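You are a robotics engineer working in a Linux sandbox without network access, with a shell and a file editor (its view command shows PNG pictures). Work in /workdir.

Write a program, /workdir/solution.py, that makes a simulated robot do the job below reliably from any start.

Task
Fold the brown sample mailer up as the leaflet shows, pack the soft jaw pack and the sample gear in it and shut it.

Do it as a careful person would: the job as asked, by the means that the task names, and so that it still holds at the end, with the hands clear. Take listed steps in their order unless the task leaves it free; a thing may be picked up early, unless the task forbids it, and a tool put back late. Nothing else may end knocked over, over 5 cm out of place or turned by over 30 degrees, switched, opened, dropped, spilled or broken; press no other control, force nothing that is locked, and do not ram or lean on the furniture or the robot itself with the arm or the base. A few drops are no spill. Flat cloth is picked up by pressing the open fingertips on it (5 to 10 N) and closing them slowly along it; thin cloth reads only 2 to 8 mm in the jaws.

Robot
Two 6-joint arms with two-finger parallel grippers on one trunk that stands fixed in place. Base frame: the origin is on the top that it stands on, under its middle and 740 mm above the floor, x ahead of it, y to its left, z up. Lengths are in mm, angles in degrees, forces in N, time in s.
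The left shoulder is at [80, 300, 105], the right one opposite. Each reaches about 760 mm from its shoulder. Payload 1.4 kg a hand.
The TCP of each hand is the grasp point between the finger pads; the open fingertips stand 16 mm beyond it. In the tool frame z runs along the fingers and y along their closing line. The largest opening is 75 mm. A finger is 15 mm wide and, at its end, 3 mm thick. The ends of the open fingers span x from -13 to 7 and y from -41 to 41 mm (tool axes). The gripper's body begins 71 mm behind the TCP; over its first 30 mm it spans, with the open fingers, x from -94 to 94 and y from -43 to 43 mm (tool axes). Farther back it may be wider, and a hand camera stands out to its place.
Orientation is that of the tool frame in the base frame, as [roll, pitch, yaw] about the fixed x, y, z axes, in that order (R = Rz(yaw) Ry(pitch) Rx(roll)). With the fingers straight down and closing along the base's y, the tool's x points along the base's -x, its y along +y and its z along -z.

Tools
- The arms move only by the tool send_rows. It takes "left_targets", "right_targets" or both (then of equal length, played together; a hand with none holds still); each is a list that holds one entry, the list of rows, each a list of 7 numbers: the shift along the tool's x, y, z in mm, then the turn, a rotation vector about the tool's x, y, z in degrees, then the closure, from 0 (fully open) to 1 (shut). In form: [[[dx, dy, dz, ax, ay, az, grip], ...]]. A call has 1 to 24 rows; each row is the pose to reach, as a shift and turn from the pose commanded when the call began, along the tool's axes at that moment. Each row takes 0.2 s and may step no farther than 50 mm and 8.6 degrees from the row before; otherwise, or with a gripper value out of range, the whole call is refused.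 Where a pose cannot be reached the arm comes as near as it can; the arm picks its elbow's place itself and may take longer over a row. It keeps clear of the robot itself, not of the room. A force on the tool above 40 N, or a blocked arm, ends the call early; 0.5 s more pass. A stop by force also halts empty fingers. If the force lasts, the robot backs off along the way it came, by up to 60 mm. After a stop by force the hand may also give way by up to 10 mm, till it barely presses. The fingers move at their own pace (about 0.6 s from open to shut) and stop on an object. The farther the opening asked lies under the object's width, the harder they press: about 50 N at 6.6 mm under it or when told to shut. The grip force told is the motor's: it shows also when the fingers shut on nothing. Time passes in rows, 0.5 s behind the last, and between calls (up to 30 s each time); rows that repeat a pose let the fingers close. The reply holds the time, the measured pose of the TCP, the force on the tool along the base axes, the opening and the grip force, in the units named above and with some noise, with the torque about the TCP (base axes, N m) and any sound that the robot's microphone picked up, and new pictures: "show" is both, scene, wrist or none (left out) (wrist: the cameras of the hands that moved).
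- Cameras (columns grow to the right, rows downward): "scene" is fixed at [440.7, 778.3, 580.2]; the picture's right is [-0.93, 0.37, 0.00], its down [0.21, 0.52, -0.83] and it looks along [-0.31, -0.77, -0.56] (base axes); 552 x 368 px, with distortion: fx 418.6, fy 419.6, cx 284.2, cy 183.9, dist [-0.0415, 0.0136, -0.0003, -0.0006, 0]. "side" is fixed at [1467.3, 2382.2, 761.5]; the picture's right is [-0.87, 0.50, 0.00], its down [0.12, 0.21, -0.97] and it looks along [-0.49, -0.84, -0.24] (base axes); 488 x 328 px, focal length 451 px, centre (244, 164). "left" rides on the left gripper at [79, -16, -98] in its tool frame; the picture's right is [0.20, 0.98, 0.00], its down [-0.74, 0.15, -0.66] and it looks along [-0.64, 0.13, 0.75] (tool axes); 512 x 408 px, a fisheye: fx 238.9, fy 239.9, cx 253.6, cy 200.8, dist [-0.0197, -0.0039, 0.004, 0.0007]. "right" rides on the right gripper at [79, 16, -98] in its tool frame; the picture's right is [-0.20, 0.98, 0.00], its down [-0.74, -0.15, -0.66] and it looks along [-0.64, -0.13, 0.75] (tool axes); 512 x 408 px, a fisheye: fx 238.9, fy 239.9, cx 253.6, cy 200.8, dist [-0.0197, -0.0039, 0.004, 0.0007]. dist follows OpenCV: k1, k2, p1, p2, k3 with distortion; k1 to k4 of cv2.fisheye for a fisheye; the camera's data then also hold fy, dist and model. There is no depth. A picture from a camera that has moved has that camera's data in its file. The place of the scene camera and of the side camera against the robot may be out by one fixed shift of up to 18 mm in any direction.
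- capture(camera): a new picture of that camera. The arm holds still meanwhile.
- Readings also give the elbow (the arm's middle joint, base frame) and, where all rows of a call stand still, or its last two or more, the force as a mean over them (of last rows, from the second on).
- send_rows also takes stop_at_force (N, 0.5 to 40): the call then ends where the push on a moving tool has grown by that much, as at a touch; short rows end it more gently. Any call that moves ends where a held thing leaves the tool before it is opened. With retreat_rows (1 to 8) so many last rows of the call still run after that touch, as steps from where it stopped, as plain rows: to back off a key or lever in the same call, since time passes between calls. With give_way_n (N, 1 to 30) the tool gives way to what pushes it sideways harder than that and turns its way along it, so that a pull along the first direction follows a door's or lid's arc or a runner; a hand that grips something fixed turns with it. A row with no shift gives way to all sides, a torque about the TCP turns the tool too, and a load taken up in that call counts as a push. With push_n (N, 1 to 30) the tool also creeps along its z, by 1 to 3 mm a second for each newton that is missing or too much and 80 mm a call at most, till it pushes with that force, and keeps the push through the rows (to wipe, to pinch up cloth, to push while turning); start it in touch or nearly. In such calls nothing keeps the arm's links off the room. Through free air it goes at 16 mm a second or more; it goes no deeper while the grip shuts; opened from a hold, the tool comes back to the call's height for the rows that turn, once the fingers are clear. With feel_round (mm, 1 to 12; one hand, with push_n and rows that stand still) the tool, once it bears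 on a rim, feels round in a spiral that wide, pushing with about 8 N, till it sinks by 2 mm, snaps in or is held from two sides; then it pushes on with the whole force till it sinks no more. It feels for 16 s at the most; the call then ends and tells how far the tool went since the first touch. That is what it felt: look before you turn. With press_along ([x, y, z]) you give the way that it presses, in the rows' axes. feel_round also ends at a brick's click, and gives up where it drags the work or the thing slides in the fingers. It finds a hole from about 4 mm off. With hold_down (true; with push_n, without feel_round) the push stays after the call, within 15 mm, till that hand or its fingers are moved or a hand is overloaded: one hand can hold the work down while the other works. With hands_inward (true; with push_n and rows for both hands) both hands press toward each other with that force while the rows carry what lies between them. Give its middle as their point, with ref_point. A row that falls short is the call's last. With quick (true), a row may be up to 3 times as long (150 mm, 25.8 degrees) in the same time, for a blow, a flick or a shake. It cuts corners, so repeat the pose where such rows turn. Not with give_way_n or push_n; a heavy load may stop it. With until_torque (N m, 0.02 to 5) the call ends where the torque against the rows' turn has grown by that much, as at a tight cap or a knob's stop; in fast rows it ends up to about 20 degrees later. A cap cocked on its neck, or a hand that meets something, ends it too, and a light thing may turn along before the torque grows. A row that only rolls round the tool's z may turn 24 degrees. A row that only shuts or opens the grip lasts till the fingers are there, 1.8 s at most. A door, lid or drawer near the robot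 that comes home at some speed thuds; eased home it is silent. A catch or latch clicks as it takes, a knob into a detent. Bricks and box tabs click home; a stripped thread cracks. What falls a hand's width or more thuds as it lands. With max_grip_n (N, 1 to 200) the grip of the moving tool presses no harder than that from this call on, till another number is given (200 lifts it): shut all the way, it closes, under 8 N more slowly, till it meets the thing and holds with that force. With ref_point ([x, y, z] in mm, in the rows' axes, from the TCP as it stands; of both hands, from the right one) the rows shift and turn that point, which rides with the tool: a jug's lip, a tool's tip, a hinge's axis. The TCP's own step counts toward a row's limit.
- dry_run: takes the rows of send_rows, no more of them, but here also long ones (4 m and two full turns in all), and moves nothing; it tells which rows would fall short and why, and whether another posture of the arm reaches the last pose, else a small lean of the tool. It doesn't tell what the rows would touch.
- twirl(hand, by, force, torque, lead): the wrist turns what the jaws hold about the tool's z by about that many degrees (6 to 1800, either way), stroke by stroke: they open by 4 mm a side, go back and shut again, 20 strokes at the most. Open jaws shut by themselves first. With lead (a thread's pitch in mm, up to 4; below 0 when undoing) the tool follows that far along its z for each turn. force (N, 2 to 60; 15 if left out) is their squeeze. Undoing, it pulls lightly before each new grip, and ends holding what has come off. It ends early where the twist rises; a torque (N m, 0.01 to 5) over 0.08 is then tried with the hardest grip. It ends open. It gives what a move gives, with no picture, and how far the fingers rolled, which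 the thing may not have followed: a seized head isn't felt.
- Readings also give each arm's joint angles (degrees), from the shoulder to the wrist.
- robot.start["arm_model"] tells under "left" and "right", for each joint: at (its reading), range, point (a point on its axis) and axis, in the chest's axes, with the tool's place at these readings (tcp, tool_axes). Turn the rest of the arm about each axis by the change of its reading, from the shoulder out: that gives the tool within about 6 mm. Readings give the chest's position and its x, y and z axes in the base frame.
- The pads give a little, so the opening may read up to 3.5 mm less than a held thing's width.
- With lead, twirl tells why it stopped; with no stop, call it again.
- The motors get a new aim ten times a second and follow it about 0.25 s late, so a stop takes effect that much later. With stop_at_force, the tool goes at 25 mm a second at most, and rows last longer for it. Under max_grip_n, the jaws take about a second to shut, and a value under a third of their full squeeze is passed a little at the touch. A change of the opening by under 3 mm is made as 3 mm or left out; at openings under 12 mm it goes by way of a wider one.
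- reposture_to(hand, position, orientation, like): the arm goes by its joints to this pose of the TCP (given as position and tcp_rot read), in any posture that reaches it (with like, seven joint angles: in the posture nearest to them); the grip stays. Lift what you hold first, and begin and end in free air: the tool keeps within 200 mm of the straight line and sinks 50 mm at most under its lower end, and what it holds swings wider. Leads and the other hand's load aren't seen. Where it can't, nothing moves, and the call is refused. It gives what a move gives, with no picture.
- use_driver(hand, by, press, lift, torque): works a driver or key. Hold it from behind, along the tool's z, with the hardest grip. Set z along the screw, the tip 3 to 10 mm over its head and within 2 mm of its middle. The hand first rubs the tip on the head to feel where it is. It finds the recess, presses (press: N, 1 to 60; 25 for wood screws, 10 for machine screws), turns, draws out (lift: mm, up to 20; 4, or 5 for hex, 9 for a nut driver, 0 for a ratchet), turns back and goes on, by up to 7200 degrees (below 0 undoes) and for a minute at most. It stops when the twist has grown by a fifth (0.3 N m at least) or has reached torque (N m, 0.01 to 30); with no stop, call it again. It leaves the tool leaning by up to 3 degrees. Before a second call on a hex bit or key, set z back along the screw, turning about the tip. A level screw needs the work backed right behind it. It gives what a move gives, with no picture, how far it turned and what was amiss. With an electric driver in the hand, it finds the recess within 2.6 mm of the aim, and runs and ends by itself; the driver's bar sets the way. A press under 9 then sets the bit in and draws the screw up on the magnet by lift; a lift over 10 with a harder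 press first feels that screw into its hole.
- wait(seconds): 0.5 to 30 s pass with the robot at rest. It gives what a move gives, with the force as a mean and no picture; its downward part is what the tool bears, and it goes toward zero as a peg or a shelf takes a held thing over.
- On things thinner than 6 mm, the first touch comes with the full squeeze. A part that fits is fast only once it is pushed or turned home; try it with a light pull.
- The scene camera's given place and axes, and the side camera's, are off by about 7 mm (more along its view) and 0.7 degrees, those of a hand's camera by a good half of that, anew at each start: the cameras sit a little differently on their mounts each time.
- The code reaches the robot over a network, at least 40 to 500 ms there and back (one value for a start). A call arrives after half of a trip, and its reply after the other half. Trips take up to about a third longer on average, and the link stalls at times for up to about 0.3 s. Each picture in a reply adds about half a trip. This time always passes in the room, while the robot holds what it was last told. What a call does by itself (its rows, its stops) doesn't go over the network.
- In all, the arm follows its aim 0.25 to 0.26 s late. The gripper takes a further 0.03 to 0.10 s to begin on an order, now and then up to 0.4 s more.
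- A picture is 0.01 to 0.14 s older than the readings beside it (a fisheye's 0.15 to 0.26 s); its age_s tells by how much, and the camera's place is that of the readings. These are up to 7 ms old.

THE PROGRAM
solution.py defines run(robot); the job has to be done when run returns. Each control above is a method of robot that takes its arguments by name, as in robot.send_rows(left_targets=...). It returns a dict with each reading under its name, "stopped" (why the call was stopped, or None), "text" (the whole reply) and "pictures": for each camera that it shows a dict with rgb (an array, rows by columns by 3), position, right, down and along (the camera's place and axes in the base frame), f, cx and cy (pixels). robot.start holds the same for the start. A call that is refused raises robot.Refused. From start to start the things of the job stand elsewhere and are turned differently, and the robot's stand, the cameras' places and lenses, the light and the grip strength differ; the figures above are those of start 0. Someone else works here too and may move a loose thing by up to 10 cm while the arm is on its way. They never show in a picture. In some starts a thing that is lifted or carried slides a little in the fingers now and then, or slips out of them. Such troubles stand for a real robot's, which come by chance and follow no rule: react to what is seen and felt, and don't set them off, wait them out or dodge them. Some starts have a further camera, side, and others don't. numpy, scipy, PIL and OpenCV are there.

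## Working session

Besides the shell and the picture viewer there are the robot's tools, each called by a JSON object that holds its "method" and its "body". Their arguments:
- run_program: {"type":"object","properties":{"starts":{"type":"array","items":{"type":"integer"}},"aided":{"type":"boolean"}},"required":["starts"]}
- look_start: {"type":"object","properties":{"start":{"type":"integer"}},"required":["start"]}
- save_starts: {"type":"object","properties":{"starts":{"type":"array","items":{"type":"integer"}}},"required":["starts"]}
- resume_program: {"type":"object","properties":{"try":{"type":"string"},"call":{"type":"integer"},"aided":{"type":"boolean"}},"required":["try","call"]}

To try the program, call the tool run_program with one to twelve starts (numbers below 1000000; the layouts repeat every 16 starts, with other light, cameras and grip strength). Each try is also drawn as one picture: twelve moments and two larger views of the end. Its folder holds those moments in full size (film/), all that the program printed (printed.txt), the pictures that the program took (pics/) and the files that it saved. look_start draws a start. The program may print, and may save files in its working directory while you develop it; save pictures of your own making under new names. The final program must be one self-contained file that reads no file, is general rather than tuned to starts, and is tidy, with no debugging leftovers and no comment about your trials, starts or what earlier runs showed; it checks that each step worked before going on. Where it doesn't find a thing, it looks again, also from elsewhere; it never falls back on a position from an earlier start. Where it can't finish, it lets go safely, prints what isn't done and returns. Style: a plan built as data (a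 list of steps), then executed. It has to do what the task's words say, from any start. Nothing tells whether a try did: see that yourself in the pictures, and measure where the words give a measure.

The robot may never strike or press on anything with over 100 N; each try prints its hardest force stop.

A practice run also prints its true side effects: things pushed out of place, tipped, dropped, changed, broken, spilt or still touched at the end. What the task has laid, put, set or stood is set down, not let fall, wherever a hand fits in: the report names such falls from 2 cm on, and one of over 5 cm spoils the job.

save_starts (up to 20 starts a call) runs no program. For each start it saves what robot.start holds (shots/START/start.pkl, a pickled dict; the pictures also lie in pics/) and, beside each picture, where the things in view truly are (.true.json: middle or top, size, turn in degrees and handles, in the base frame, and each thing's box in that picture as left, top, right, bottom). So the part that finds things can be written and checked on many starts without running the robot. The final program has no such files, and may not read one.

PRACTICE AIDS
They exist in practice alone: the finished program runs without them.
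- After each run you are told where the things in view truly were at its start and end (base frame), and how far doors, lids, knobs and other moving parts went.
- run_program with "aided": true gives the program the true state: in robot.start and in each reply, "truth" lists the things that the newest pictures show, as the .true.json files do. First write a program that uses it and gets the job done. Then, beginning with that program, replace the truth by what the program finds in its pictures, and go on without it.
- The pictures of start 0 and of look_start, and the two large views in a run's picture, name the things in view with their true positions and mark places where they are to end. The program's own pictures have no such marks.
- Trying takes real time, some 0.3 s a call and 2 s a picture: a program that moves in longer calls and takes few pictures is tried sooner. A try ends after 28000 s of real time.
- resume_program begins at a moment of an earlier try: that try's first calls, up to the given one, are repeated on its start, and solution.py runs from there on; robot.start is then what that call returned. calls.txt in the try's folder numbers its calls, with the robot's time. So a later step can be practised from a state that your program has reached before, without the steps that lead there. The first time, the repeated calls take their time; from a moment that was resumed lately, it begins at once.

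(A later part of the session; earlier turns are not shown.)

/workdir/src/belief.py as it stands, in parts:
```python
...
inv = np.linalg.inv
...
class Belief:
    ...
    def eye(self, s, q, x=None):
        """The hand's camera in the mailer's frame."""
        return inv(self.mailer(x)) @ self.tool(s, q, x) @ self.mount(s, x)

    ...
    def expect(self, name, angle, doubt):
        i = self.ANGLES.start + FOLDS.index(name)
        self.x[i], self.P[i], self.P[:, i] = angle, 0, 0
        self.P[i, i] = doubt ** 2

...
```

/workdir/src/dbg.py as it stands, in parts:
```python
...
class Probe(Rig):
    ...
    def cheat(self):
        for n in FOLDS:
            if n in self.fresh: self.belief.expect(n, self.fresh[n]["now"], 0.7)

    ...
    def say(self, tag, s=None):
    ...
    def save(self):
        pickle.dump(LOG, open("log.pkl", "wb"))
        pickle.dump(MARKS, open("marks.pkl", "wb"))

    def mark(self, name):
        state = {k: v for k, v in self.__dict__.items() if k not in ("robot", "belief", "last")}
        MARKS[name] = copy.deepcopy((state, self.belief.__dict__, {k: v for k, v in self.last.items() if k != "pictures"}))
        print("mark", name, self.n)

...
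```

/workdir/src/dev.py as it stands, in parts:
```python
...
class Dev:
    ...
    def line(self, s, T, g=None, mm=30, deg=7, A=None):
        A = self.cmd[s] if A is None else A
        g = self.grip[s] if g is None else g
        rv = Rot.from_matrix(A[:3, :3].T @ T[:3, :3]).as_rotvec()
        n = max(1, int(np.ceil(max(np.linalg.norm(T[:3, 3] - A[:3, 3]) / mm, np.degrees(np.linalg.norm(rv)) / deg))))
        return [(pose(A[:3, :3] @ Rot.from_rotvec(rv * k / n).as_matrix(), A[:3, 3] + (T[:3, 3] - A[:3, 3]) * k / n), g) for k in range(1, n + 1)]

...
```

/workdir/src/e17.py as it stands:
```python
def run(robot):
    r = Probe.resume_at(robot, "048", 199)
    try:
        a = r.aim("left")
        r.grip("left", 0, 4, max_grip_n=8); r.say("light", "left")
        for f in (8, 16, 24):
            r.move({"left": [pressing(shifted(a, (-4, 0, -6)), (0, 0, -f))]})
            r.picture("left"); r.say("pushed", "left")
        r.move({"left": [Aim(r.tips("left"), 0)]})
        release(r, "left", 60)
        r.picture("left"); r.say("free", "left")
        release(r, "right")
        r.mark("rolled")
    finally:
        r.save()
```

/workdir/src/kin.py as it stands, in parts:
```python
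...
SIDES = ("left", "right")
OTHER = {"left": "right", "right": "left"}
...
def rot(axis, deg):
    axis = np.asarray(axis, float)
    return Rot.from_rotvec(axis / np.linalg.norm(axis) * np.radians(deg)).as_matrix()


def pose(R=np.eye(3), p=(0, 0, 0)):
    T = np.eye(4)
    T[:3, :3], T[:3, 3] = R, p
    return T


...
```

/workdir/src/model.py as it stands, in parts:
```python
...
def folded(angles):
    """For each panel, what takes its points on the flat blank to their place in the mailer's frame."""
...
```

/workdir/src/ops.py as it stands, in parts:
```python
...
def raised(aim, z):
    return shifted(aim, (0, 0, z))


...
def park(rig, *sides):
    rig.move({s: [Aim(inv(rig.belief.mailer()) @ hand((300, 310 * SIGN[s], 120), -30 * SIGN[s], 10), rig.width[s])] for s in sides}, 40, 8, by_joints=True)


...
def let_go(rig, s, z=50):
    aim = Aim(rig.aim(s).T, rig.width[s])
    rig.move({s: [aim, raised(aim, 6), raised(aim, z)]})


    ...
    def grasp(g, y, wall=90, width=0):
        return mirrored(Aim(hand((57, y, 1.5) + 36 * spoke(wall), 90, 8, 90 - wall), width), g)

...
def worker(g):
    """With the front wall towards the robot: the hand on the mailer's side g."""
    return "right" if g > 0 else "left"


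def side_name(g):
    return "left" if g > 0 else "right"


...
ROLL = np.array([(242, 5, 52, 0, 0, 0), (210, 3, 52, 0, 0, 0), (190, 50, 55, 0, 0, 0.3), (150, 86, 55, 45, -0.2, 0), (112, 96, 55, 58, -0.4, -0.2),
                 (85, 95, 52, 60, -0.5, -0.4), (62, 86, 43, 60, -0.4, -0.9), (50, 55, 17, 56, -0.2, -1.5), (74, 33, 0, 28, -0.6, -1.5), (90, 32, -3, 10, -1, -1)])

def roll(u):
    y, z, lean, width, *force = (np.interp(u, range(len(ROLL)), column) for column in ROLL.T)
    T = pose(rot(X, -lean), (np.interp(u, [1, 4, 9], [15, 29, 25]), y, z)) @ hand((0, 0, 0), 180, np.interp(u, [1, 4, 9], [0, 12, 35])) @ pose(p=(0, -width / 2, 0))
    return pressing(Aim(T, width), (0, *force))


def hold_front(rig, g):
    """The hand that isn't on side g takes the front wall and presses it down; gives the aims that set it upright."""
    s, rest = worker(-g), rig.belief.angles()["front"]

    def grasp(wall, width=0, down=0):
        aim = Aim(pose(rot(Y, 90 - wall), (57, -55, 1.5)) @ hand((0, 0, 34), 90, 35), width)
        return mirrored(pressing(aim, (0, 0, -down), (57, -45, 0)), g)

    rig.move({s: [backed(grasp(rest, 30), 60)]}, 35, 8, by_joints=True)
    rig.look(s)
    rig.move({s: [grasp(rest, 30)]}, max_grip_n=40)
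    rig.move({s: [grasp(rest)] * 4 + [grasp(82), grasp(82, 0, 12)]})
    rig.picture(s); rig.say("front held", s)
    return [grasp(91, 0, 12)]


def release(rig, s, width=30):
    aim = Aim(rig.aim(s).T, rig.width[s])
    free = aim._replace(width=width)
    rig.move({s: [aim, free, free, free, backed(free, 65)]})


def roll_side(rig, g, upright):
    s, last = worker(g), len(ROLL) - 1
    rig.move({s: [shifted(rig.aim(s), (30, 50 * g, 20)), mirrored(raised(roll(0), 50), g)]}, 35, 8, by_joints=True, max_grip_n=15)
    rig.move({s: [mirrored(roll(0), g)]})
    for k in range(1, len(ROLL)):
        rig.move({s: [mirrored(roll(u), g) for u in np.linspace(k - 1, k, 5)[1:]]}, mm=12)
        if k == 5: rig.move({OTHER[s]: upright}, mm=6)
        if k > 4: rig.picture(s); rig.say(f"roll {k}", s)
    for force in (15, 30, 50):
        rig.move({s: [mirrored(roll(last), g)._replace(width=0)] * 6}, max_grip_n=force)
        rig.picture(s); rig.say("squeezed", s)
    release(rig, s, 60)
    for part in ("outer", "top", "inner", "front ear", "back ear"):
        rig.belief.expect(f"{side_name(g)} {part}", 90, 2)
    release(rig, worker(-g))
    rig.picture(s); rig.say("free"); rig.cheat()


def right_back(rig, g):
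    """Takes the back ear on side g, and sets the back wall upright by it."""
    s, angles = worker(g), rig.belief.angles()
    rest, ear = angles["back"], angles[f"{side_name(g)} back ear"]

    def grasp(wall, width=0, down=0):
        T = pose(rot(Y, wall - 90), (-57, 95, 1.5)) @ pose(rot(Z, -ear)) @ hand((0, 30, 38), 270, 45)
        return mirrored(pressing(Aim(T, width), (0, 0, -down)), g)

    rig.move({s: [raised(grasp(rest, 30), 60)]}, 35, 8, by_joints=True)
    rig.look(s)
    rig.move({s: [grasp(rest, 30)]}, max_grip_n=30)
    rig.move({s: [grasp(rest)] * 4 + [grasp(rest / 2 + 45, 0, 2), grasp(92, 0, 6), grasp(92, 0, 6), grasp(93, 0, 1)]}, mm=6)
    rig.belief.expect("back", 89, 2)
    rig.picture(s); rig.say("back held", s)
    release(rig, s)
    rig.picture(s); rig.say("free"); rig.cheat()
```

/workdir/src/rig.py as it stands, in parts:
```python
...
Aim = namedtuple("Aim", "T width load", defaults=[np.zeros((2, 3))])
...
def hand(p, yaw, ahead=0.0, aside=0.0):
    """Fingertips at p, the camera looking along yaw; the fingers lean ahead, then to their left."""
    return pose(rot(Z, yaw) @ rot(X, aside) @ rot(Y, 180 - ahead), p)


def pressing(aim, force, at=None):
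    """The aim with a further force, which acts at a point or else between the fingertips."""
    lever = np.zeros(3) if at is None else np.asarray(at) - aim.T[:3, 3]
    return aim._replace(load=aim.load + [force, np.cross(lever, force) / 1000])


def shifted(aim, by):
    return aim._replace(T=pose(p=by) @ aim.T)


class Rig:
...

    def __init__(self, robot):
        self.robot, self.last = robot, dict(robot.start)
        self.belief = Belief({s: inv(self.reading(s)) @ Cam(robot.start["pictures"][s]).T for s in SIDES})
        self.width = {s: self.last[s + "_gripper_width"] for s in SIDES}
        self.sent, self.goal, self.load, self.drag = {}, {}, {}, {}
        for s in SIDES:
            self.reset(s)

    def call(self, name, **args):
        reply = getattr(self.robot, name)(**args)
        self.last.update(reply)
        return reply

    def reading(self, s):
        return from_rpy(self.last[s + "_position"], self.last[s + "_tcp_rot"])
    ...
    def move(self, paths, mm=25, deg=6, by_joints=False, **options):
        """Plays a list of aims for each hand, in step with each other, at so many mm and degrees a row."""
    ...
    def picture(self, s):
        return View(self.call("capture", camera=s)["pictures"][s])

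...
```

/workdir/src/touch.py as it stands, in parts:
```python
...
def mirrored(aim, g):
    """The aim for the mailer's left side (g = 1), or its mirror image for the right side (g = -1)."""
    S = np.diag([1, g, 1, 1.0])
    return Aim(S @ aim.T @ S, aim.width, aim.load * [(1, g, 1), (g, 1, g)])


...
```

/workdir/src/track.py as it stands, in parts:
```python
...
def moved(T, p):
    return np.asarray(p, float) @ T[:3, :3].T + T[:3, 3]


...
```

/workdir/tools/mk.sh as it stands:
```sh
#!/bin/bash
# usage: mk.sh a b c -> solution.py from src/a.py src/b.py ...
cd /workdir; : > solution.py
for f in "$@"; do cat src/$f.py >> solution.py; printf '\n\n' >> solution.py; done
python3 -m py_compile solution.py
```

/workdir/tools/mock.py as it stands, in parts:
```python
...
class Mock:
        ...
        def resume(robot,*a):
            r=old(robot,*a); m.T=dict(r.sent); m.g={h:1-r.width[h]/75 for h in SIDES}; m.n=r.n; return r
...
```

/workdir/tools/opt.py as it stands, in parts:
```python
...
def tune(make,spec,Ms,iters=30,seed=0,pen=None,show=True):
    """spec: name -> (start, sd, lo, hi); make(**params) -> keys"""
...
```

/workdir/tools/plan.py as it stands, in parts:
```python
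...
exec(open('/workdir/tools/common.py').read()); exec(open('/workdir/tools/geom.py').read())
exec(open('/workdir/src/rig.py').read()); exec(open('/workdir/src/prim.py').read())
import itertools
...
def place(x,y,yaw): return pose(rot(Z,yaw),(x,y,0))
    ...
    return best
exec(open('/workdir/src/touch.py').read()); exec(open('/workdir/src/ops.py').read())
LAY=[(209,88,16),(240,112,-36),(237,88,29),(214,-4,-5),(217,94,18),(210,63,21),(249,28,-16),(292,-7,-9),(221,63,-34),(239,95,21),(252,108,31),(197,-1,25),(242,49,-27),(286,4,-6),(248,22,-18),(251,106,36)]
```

```bash
cd /workdir; python3 - <<'E'
s=open('src/ops.py').read()
a=s.index('def roll_side'); b=s.index('def right_back')
s=s[:a]+'''def roll_side(rig, g, upright):
    s, last = worker(g), len(ROLL) - 1
    rig.move({s: [mirrored(raised(roll(0), 50), g)]}, 35, 8, by_joints=True, max_grip_n=15)
    rig.move({s: [mirrored(roll(0), g)]})
    for k in range(1, len(ROLL)):
        rig.move({s: [mirrored(roll(u), g) for u in np.linspace(k - 1, k, 5)[1:]]}, mm=12)
        if k == 5: rig.move({OTHER[s]: upright}, mm=6)
        if k > 2: rig.picture(s); rig.say(f"roll {k}", s)
    shut = Aim(mirrored(roll(last), g).T, 0)
    for _ in range(3):
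        rig.heard = ""
        rig.move({s: [shut] * 5}, max_grip_n=50)
        rig.picture(s); rig.say("squeezed", s)
        rig.move({s: [shut] * 3 + [pressing(shifted(shut, (-4, 0, -6)), (0, 0, -9))] * 3}, max_grip_n=8)
        rig.picture(s); rig.say("pushed", s)
        if "click" in rig.heard:
            break
    release(rig, s, 60)
    for part in ("outer", "top", "inner", "front ear", "back ear"):
        rig.belief.expect(f"{side_name(g)} {part}", 90, 2)
    top = mirrored(Aim(hand((5, 93.5, 65), 270, 25), 0), g)
    rig.move({s: [raised(top, 15)]}, 35, 8)
    rig.move({s: [top, pressing(top, (0, 0, -16))]}, mm=8)
    rig.picture(s); rig.say("pressed", s)
    let_go(rig, s)
    release(rig, worker(-g))
    rig.picture(s); rig.say("free"); rig.cheat()


'''+s[b:]
s=s.replace("(74, 33, 0, 28, -0.6, -1.5), (90, 32, -3, 10, -1, -1)])","(72, 30, 0, 30, -0.6, -1.5), (90, 26, 0, 10, -1, -1)])").replace("[15, 29, 25]","[15, 29, 18]")
s=s.replace("def hold_front(rig, g):","def hold_front(rig, g, lean=82):").replace("[grasp(82), grasp(82, 0, 12)]","[grasp(lean), grasp(lean, 0, 12)]")
open('src/ops.py','w').write(s)
s=open('src/rig.py').read()
s=s.replace("        self.last.update(reply)\n","        self.last.update(reply)\n        self.heard += \" \".join(line for line in reply[\"text\"].split(\"\\n\") if line.startswith(\"heard\"))\n").replace('''    def __init__(self, robot):
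        self.robot''','''    heard = ""

    def __init__(self, robot):
        self.robot''')
open('src/rig.py','w').write(s)
open('src/e17.py','w').write('''def run(robot):
    r = Probe.resume(robot, "049", "rolled")
    try:
        r.picture("left"); r.cheat()
        park(r, "left", "right")
        upright = hold_front(r, 1, 87)
        roll_side(r, 1, upright)
        r.mark("rolled2")
    finally:
        r.save()
''')
E
tools/mk.sh kin cam model track belief rig touch dbg ops e17; OMP_NUM_THREADS=1 python3 tools/mock.py 4
```

```text
mock done 255 calls 48 s
```

{"method": "resume_program", "body": {"try": "049_start4", "call": 210, "aided": true}}

```text
start 4: the program ran to its end; ended at 542 s after 41 calls; force stops 0; side effects: none; picture: runs/050_start4/film.png
truly, at the start (base frame, mm): brown sample mailer middle [217.0, 94.0, 2.0], turned 108.0 degrees; soft jaw pack middle [228.0, 372.0, 10.0], turned 27.0 degrees; brown sample mailer inside top [213.0, 93.0, 3.0], turned 108.0 degrees; sample gear middle [283.0, -300.0, 9.0], turned 20.0 degrees; thumb nut middle [315.0, -388.0, 7.0], turned 90.0 degrees; brown sample mailer right front ear middle [260.0, 235.0, 2.0], turned to -0.0 degrees (shut 90.0, open 0.0); thumb nut middle [250.0, -388.0, 7.0], turned 90.0 degrees; brown sample mailer front wall middle [299.0, 122.0, 2.0], turned to 0.0 degrees (shut 90.0, open 0.0); saddle clamp middle [255.0, -468.0, 8.0], turned 97.0 degrees; brown sample mailer right outer wall middle [176.0, 216.0, 2.0], turned to 0.0 degrees (shut 90.0, open 0.0); brown sample mailer right wall top middle [166.0, 248.0, 2.0], turned to -0.0 degrees (shut 90.0, open 0.0); ribbed hand grip middle [165.0, -379.0, 24.0], turned 90.0 degrees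; brown sample mailer left inner wall middle [279.0, -92.0, 2.0], turned to 0.0 degrees (shut 90.0, open 0.0); brown sample mailer right inner wall middle [155.0, 280.0, 2.0], turned to 0.0 degrees (shut 90.0, open 0.0); knob holder middle [165.0, -378.0, 4.0], turned 90.0 degrees; brown sample mailer left wall top middle [269.0, -60.0, 2.0], turned to 0.0 degrees (shut 90.0, open 0.0)
truly, at the end (base frame, mm): brown sample mailer middle [278.0, 5.0, 2.0], turned -89.0 degrees; soft jaw pack middle [228.0, 372.0, 10.0], turned 27.0 degrees; brown sample mailer inside top [282.0, 5.0, 3.0], turned -89.0 degrees; sample gear middle [283.0, -300.0, 9.0], turned 20.0 degrees; brown sample mailer left wall top middle [277.0, 100.0, 63.0], turned to 79.9 degrees (shut 90.0, open 0.0); brown sample mailer right wall top middle [279.0, -90.0, 63.0], turned to 80.3 degrees (shut 90.0, open 0.0); brown sample mailer right lid wing middle [360.0, -104.0, 113.0], turned to -0.6 degrees (shut 90.0, open 0.0); brown sample mailer left inner wall middle [277.0, 96.0, 34.0], turned to 99.3 degrees (shut 90.0, open 0.0); brown sample mailer left outer wall middle [277.0, 103.0, 32.0], turned to 89.6 degrees (shut 90.0, open 0.0); brown sample mailer right inner wall middle [279.0, -86.0, 34.0], turned to 99.0 degrees (shut 90.0, open 0.0); brown sample mailer right outer wall middle [279.0, -94.0, 32.0], turned to 89.6 degrees (shut 90.0, open 0.0); brown sample mailer right back ear middle [311.0, -90.0, 31.0], turned to 89.5 degrees (shut 90.0, open 0.0); brown sample mailer right front ear middle [248.0, -91.0, 30.0], turned to 89.5 degrees (shut 90.0, open 0.0); brown sample mailer left back ear middle [309.0, 100.0, 31.0], turned to 89.5 degrees (shut 90.0, open 0.0); brown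 sample mailer front wall middle [222.0, 4.0, 32.0], turned to 91.1 degrees (shut 90.0, open 0.0); brown sample mailer lid middle [359.0, 6.0, 112.0], turned to -24.5 degrees (shut 90.0, open 0.0)
truly, parts that move: brown sample mailer right front ear turns from 90 (shut) to 0 (open) degrees: -0 at the start, -0 to 90 on the way, 89.5 at the end; brown sample mailer front wall turns from 90 (shut) to 0 (open) degrees: 0 at the start, 0 to 91.3 on the way, 91.1 at the end; brown sample mailer right outer wall turns from 90 (shut) to 0 (open) degrees: 0 at the start, 0 to 90.4 on the way, 89.6 at the end; brown sample mailer right wall top turns from 90 (shut) to 0 (open) degrees: -0 at the start, -0.9 to 98.7 on the way, 80.3 at the end; brown sample mailer left inner wall turns from 90 (shut) to 0 (open) degrees: 0 at the start, 0 to 111.7 on the way, 99.3 at the end; brown sample mailer right inner wall turns from 90 (shut) to 0 (open) degrees: 0 at the start, 0 to 108.2 on the way, 99 at the end; brown sample mailer left wall top turns from 90 (shut) to 0 (open) degrees: 0 at the start, 0 to 80.4 on the way, 79.9 at the end; brown sample mailer left outer wall turns from 90 (shut) to 0 (open) degrees: 90.4 at the start, 89.6 to 90.4 on the way, 89.6 at the end
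217 front held: l(63,-62,29) e(4,-7,-6) w2.4/34 F(0,1,10) M(277, 8, 181, 2) lid=-25
223 roll 3: r(22,165,66) e(-3,2,-1) w45.1/0 F(-2,3,0) M(277, 8, 181, 1) lo=44 lt=10 li=27 lfe=86 lbe=83
225 roll 4: r(29,129,72) e(0,0,-1) w57.9/0 F(-1,1,0) lo=71 lt=7 li=22 lfe=88 lbe=87
228 roll 5: r(28,104,71) e(1,0,-1) w60.9/0 F(-0,0,1) M(277, 8, 181, 0) lo=89 lt=6 li=20 lbe=90
230 roll 6: r(26,86,66) e(1,2,0) w60.9/0 F(1,2,1) lt=29 li=32 lfe=90
232 roll 7: r(22,74,48) e(-1,-3,1) w54.9/0 F(-0,-0,2) lt=76
234 roll 8: r(18,76,34) e(-3,-11,4) w34.8/1 F(1,2,3) lt=99 li=49
236 roll 9: r(17,84,32) e(-1,-11,6) w20.4/10 F(0,1,3) li=63
238 squeezed: r(16,86,33) e(-2,-9,7) w16.6/55 F(2,3,5) lt=84 li=82
240 pushed: r(15,86,26) e(1,-9,6) w18.1/8 F(2,1,13) li=84
242 squeezed: r(16,89,26) e(-2,-6,0) w8.5/54 F(-0,-3,0) M(277, 7, 181, 0) lt=72 li=108
243 ! heard: click, click
244 pushed: r(16,91,23) e(2,-4,3) w9.3/10 F(2,-2,12) M(276, 7, 180, 0) back=89 lt=80 li=100
248 pressed: r(6,97,62) e(1,3,-3) w0.0/7 F(0,0,16) M(277, 7, 180, 0)
251 free: M(278, 5, 181, 0)
mark rolled2 251
```

```bash
cd /workdir; cat tools/plan.py | head -30; cat /tmp/o9.py | head -30
```

```text
"""offline planning helpers"""
exec(open('/workdir/tools/common.py').read()); exec(open('/workdir/tools/geom.py').read())
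exec(open('/workdir/src/rig.py').read()); exec(open('/workdir/src/prim.py').read())
import itertools
def body(s,a,M,margin=3):
    T=M@a.T@inv(TIP); q=ik(s,T)
    if q is None or (q<LO+margin).any() or (q>HI-margin).any(): return None
    return parts(s,T,1-a.width/75)
def place(x,y,yaw): return pose(rot(Z,yaw),(x,y,0))
def card_gap(P,M,angles,skip=()):
    """least distance of body points to the card: (fingers, rest), each (mm, part, panel)"""
    A,n=cloud(P); keep=A[:,2]<300; A,n=A[keep],n[keep]; F=folded(angles); fing=(n=='fp')|(n=='fm'); best=[(99,'',''),(99,'','')]
    for name in NAMES:
        p=moved(inv(M@F[name]),A); dz=abs(p[:,2]-1.5)-1.5; near=dz<60
        if not near.any(): continue
        d=np.full(len(A),99.); d[near]=np.hypot(np.maximum(dz[near],0),np.maximum(-depth_inside(PANELS[name][3],p[near,:2]),0))
        for k,m in enumerate((fing,~fing)):
            if k==0 and name in skip: continue
            if m.any() and d[m].min()<best[k][0]: best[k]=(round(float(d[m].min()),1),str(n[m][d[m].argmin()]),name)
    return best
def own_base(P):
    A,n=cloud({k:v for k,v in P.items() if k not in('upper','fore')}); d=np.minimum(*[np.hypot(np.maximum(np.hypot(A[:,0]-60,A[:,1]-g*300)-45,0),np.maximum(A[:,2]-140,0)) for g in(1,-1)]); return d.min()
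def self_gap(P):
    return gap({k:P[k] for k in('fp','fm','plate','cam')},{k:P[k] for k in('upper','fore')})[0]
def qof(s,a,M):
    return ik(s,M@a.T@inv(TIP))
def margin(s,a,M):
    q=qof(s,a,M)
    if q is None: return -99
    m=np.minimum(q-LO,HI-q); m[4]-=15; m[2]-=20
exec(open('/workdir/tools/opt.py').read())
Ms=[place(285,0,180)]
E={f'{s} {w} ear':85 for s in SIDES for w in('front','back')}
def H(ear,ah,d,h,wall=92):
    t=np.radians(ear); return mirrored(Aim(pose(rot(Y,wall-90),(-57,95,1.5))@hand((d*np.sin(t),d*np.cos(t),h),270-ear,ah),3),-1)
ang=[(0,0,14),(0,0,14),(20,8,22),(45,9,26),(72,7,23),(90,6,22),(90,29,33),(90,55,50),(90,70,80),(90,90,90)]
def make(ear,ah,d,h,x0,x1,ah0,ah1):
    def R(u):
        y,z,lean,w=ROLL[u,:4]; v=(u-4)/5
        return Aim(pose(rot(X,-lean),(x0+(x1-x0)*v,y,z))@hand((0,0,0),180,ah0+(ah1-ah0)*v)@pose(p=(0,-w/2,0)),w)
    return [({'right':R(u),'left':H(ear,ah,d,h)},dict(E,front=80,back=92,lid=float(sys.argv[1]),tuck=13,**{'right back ear':ear,'left outer':ang[u][0],'left top':ang[u][1],'left inner':ang[u][2]}),('right back ear','left outer','left top','left inner','left front ear','left back ear')) for u in (4,5,6,7,8,9)]
for seed in(0,1): tune(make,dict(ear=(75,8,55,95),ah=(40,5,20,55),d=(42,3,30,45),h=(25,4,15,35),x0=(25,8,0,35),x1=(25,8,0,33),ah0=(10,8,-5,35),ah1=(22,8,0,35)),Ms,30,seed,show=seed==0)
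```

```bash
cd /workdir && cat > /tmp/o10.py <<'E'
exec(open('/workdir/tools/opt.py').read())
BOX={f'{s} {w}':a for s in SIDES for w,a in(('front ear',90),('back ear',90),('outer',90),('top',80),('inner',99))}|dict(front=91,back=90)
UP=folded(BOX)
def on(name,ang,T): return folded(ang)[name]@inv(UP[name])@T
def wing(L,w,s,d,ah,tuck=0,other=0):
    ang=dict(BOX,lid=L,tuck=tuck,**{'left wing':w,'right wing':other}); return Aim(on('left wing',ang,hand((-57,87+d,63+s),270,ah)),3),ang
def hold(y,ah): return Aim(hand((57,-y,35.5),90,ah),3)
def make(mx,my,yaw,L0,L1,s,d,ah,y,hah):
    global Ms; Ms[0]=place(mx,my,yaw); K=[]
    for w in(0,50,100,130,155):
        a,ang=wing(L0+(L1-L0)*w/155,w,s,d,ah,tuck=-25 if w>120 else 5,other=90); K.append(({'right':a,'left':hold(y,hah)},ang,('left wing','front')))
    return K
for fixed in(285,250):
  Ms=[None]
  for seed in(0,):
    tune(make,dict(mx=(fixed,1,fixed,fixed),my=(0,1,0,0),yaw=(180,1,180,180),L0=(-10,10,-40,10),L1=(-10,10,-40,12),s=(72,4,60,78),d=(36,3,30,40),ah=(38,5,20,55),y=(60,8,30,70),hah=(35,5,15,45)),Ms,25,seed)
E
OMP_NUM_THREADS=1 python3 /tmp/o10.py
```

```text
-13 {'mx': 285, 'my': 0, 'yaw': 180, 'L0': -8, 'L1': 6, 's': 65, 'd': 38, 'ah': 31, 'y': 62, 'hah': 41}
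    l:fing/right inner=-6 r:fing/tuck=15 r:q4=19 r:plate/card=22 [-66. 125. 127.] [ 57. -62.  36.]
    l:fing/right inner=-6 r:fing/tuck=5 r:plate/card=17 l:plate/card=18 [-32. 111. 130.] [ 57. -62.  36.]
    r:fing/tuck=-13 l:fing/right inner=-6 r:plate/card=5 l:plate/card=14 [-18.  80. 127.] [ 57. -62.  36.]
    hh=-8 l:fing/right inner=-6 r:fing/tuck=10 l:plate/card=10 [-24.  63. 126.] [ 57. -62.  36.]
    r:q4=-13 l:fing/right inner=-6 hh=-5 r:fing/lid=-3 [-34.  53. 126.] [ 57. -62.  36.]
-14 {'mx': 250, 'my': 0, 'yaw': 180, 'L0': -16, 'L1': 2, 's': 61, 'd': 31, 'ah': 24, 'y': 53, 'hah': 43}
    r:fing/tuck=-8 l:fing/right inner=3 r:plate/card=4 r:q4=7 [-74. 118. 122.] [ 57. -53.  36.]
    r:fing/tuck=-14 r:plate/card=0 l:fing/right inner=3 l:q3=21 [-44. 107. 127.] [ 57. -53.  36.]
    r:fing/tuck=-12 r:plate/card=-10 l:fing/right inner=3 l:plate/card=19 [-31.  82. 126.] [ 57. -53.  36.]
    r:fing/tuck=-10 r:plate/card=-3 l:fing/right inner=3 r:q4=9 [-34.  67. 124.] [ 57. -53.  36.]
    r:fing/tuck=-13 r:plate/card=-10 r:q4=-7 hh=1 [-42.  59. 124.] [ 57. -53.  36.]
```

```bash
cd /workdir && cat > /tmp/box.py <<'E'
exec(open('/workdir/tools/opt.py').read())
BOX={f'{s} {w}':a for s in SIDES for w,a in(('front ear',90),('back ear',90),('outer',90),('top',80),('inner',99))}|dict(front=91,back=90)
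UP=folded(BOX)
def on(name,ang,T): return folded(ang)[name]@inv(UP[name])@T
E
cat > /tmp/o10.py <<'E'
exec(open('/tmp/box.py').read())
def hold(y,ah): return Aim(hand((57,-y,37.5),90,ah),3)
def make(mx,L1,s,ah,yw,tl,y,hah):
    Ms[0]=place(mx,0,180); K=[]
    for L,w,f,yy,wd in((-25,0,-16,125,40),(-12,45,26,114,45),(L1,90,38,88,45),(L1,138,24,58,26),(L1,160,11,58,13)):
        ang=dict(BOX,lid=L,tuck=5,**{'left wing':w,'right wing':95})
        p=moved(on('lid',ang,np.eye(4)),(-57+f,yy,63+s))
        T=pose(rot(Y,tl),p)@hand((0,0,0),270+yw,ah)@pose(p=(0,-wd/2,0))
        K.append(({'right':Aim(T,wd),'left':hold(y,hah)},ang,('left wing','front','lid','tuck')))
    return K
print(hand((0,0,0),270,0)[:3,1])
for fixed in(280,250):
  Ms=[None]
  tune(make,dict(mx=(fixed,1,fixed,fixed),L1=(0,5,-10,10),s=(76,2,70,78),ah=(50,3,47,60),yw=(0,8,-25,25),tl=(0,5,-15,15),y=(50,8,30,70),hah=(30,5,15,45)),Ms,25,0)
E
OMP_NUM_THREADS=1 python3 /tmp/o10.py
```

```text
[ 1. -0.  0.]
25 {'mx': 280, 'L1': -10, 's': 72, 'ah': 60, 'yw': -21, 'tl': 0, 'y': 30, 'hah': 26}
    l:plate/card=41 r:q5=43 r:plate/card=53 l:q3=56 [-121.  132.  121.] [ 57. -30.  38.]
    l:plate/card=27 hh=44 r:q3=47 l:q3=56 [-68. 122. 139.] [ 57. -30.  38.]
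    l:plate/card=25 hh=34 r:q3=44 l:fing/right wing=55 [-53.  96. 141.] [ 57. -30.  38.]
    l:plate/card=25 hh=25 r:plate/card=31 r:q3=46 [-58.  63. 138.] [ 57. -30.  38.]
    l:plate/card=25 r:plate/card=26 hh=33 r:q3=47 [-65.  60. 136.] [ 57. -30.  38.]
26 {'mx': 250, 'L1': -10, 's': 73, 'ah': 60, 'yw': -21, 'tl': -1, 'y': 38, 'hah': 19}
    l:plate/card=41 r:q5=44 r:plate/card=53 l:q3=58 [-121.  132.  122.] [ 57. -38.  38.]
    l:plate/card=28 r:q3=41 hh=42 l:fing/right wing=55 [-68. 122. 139.] [ 57. -38.  38.]
    l:plate/card=26 hh=28 r:q3=38 l:fing/right wing=53 [-53.  96. 141.] [ 57. -38.  38.]
    l:plate/card=26 hh=28 r:plate/card=31 r:q3=40 [-58.  63. 139.] [ 57. -38.  38.]
    r:plate/card=26 l:plate/card=26 hh=32 r:q3=41 [-65.  60. 137.] [ 57. -38.  38.]
```

```bash
cd /workdir; ls; wc -l src/*.py tools/*
```

```text
__pycache__
pics
runs
shots
solution.py
src
start0
tools
    86 src/belief.py
    56 src/cam.py
   114 src/dbg.py
   141 src/dev.py
    28 src/e1.py
    12 src/e10.py
    35 src/e11.py
    38 src/e12.py
    14 src/e13.py
    13 src/e14.py
    13 src/e15.py
    10 src/e16.py
    10 src/e17.py
    27 src/e2.py
    34 src/e3.py
    30 src/e4.py
    21 src/e5.py
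    30 src/e6.py
    27 src/e7.py
    31 src/e8.py
    18 src/e9.py
    73 src/kin.py
    85 src/model.py
   302 src/ops.py
    39 src/prim.py
   166 src/rig.py
    41 src/touch.py
   132 src/track.py
   139 src/track_old.py
    29 tools/common.py
    27 tools/geom.py
     5 tools/mk.sh
    59 tools/mock.py
    63 tools/mock_old.py
    15 tools/mont.py
    93 tools/opt.py
    66 tools/plan.py
    22 tools/show.py
  2144 total
```

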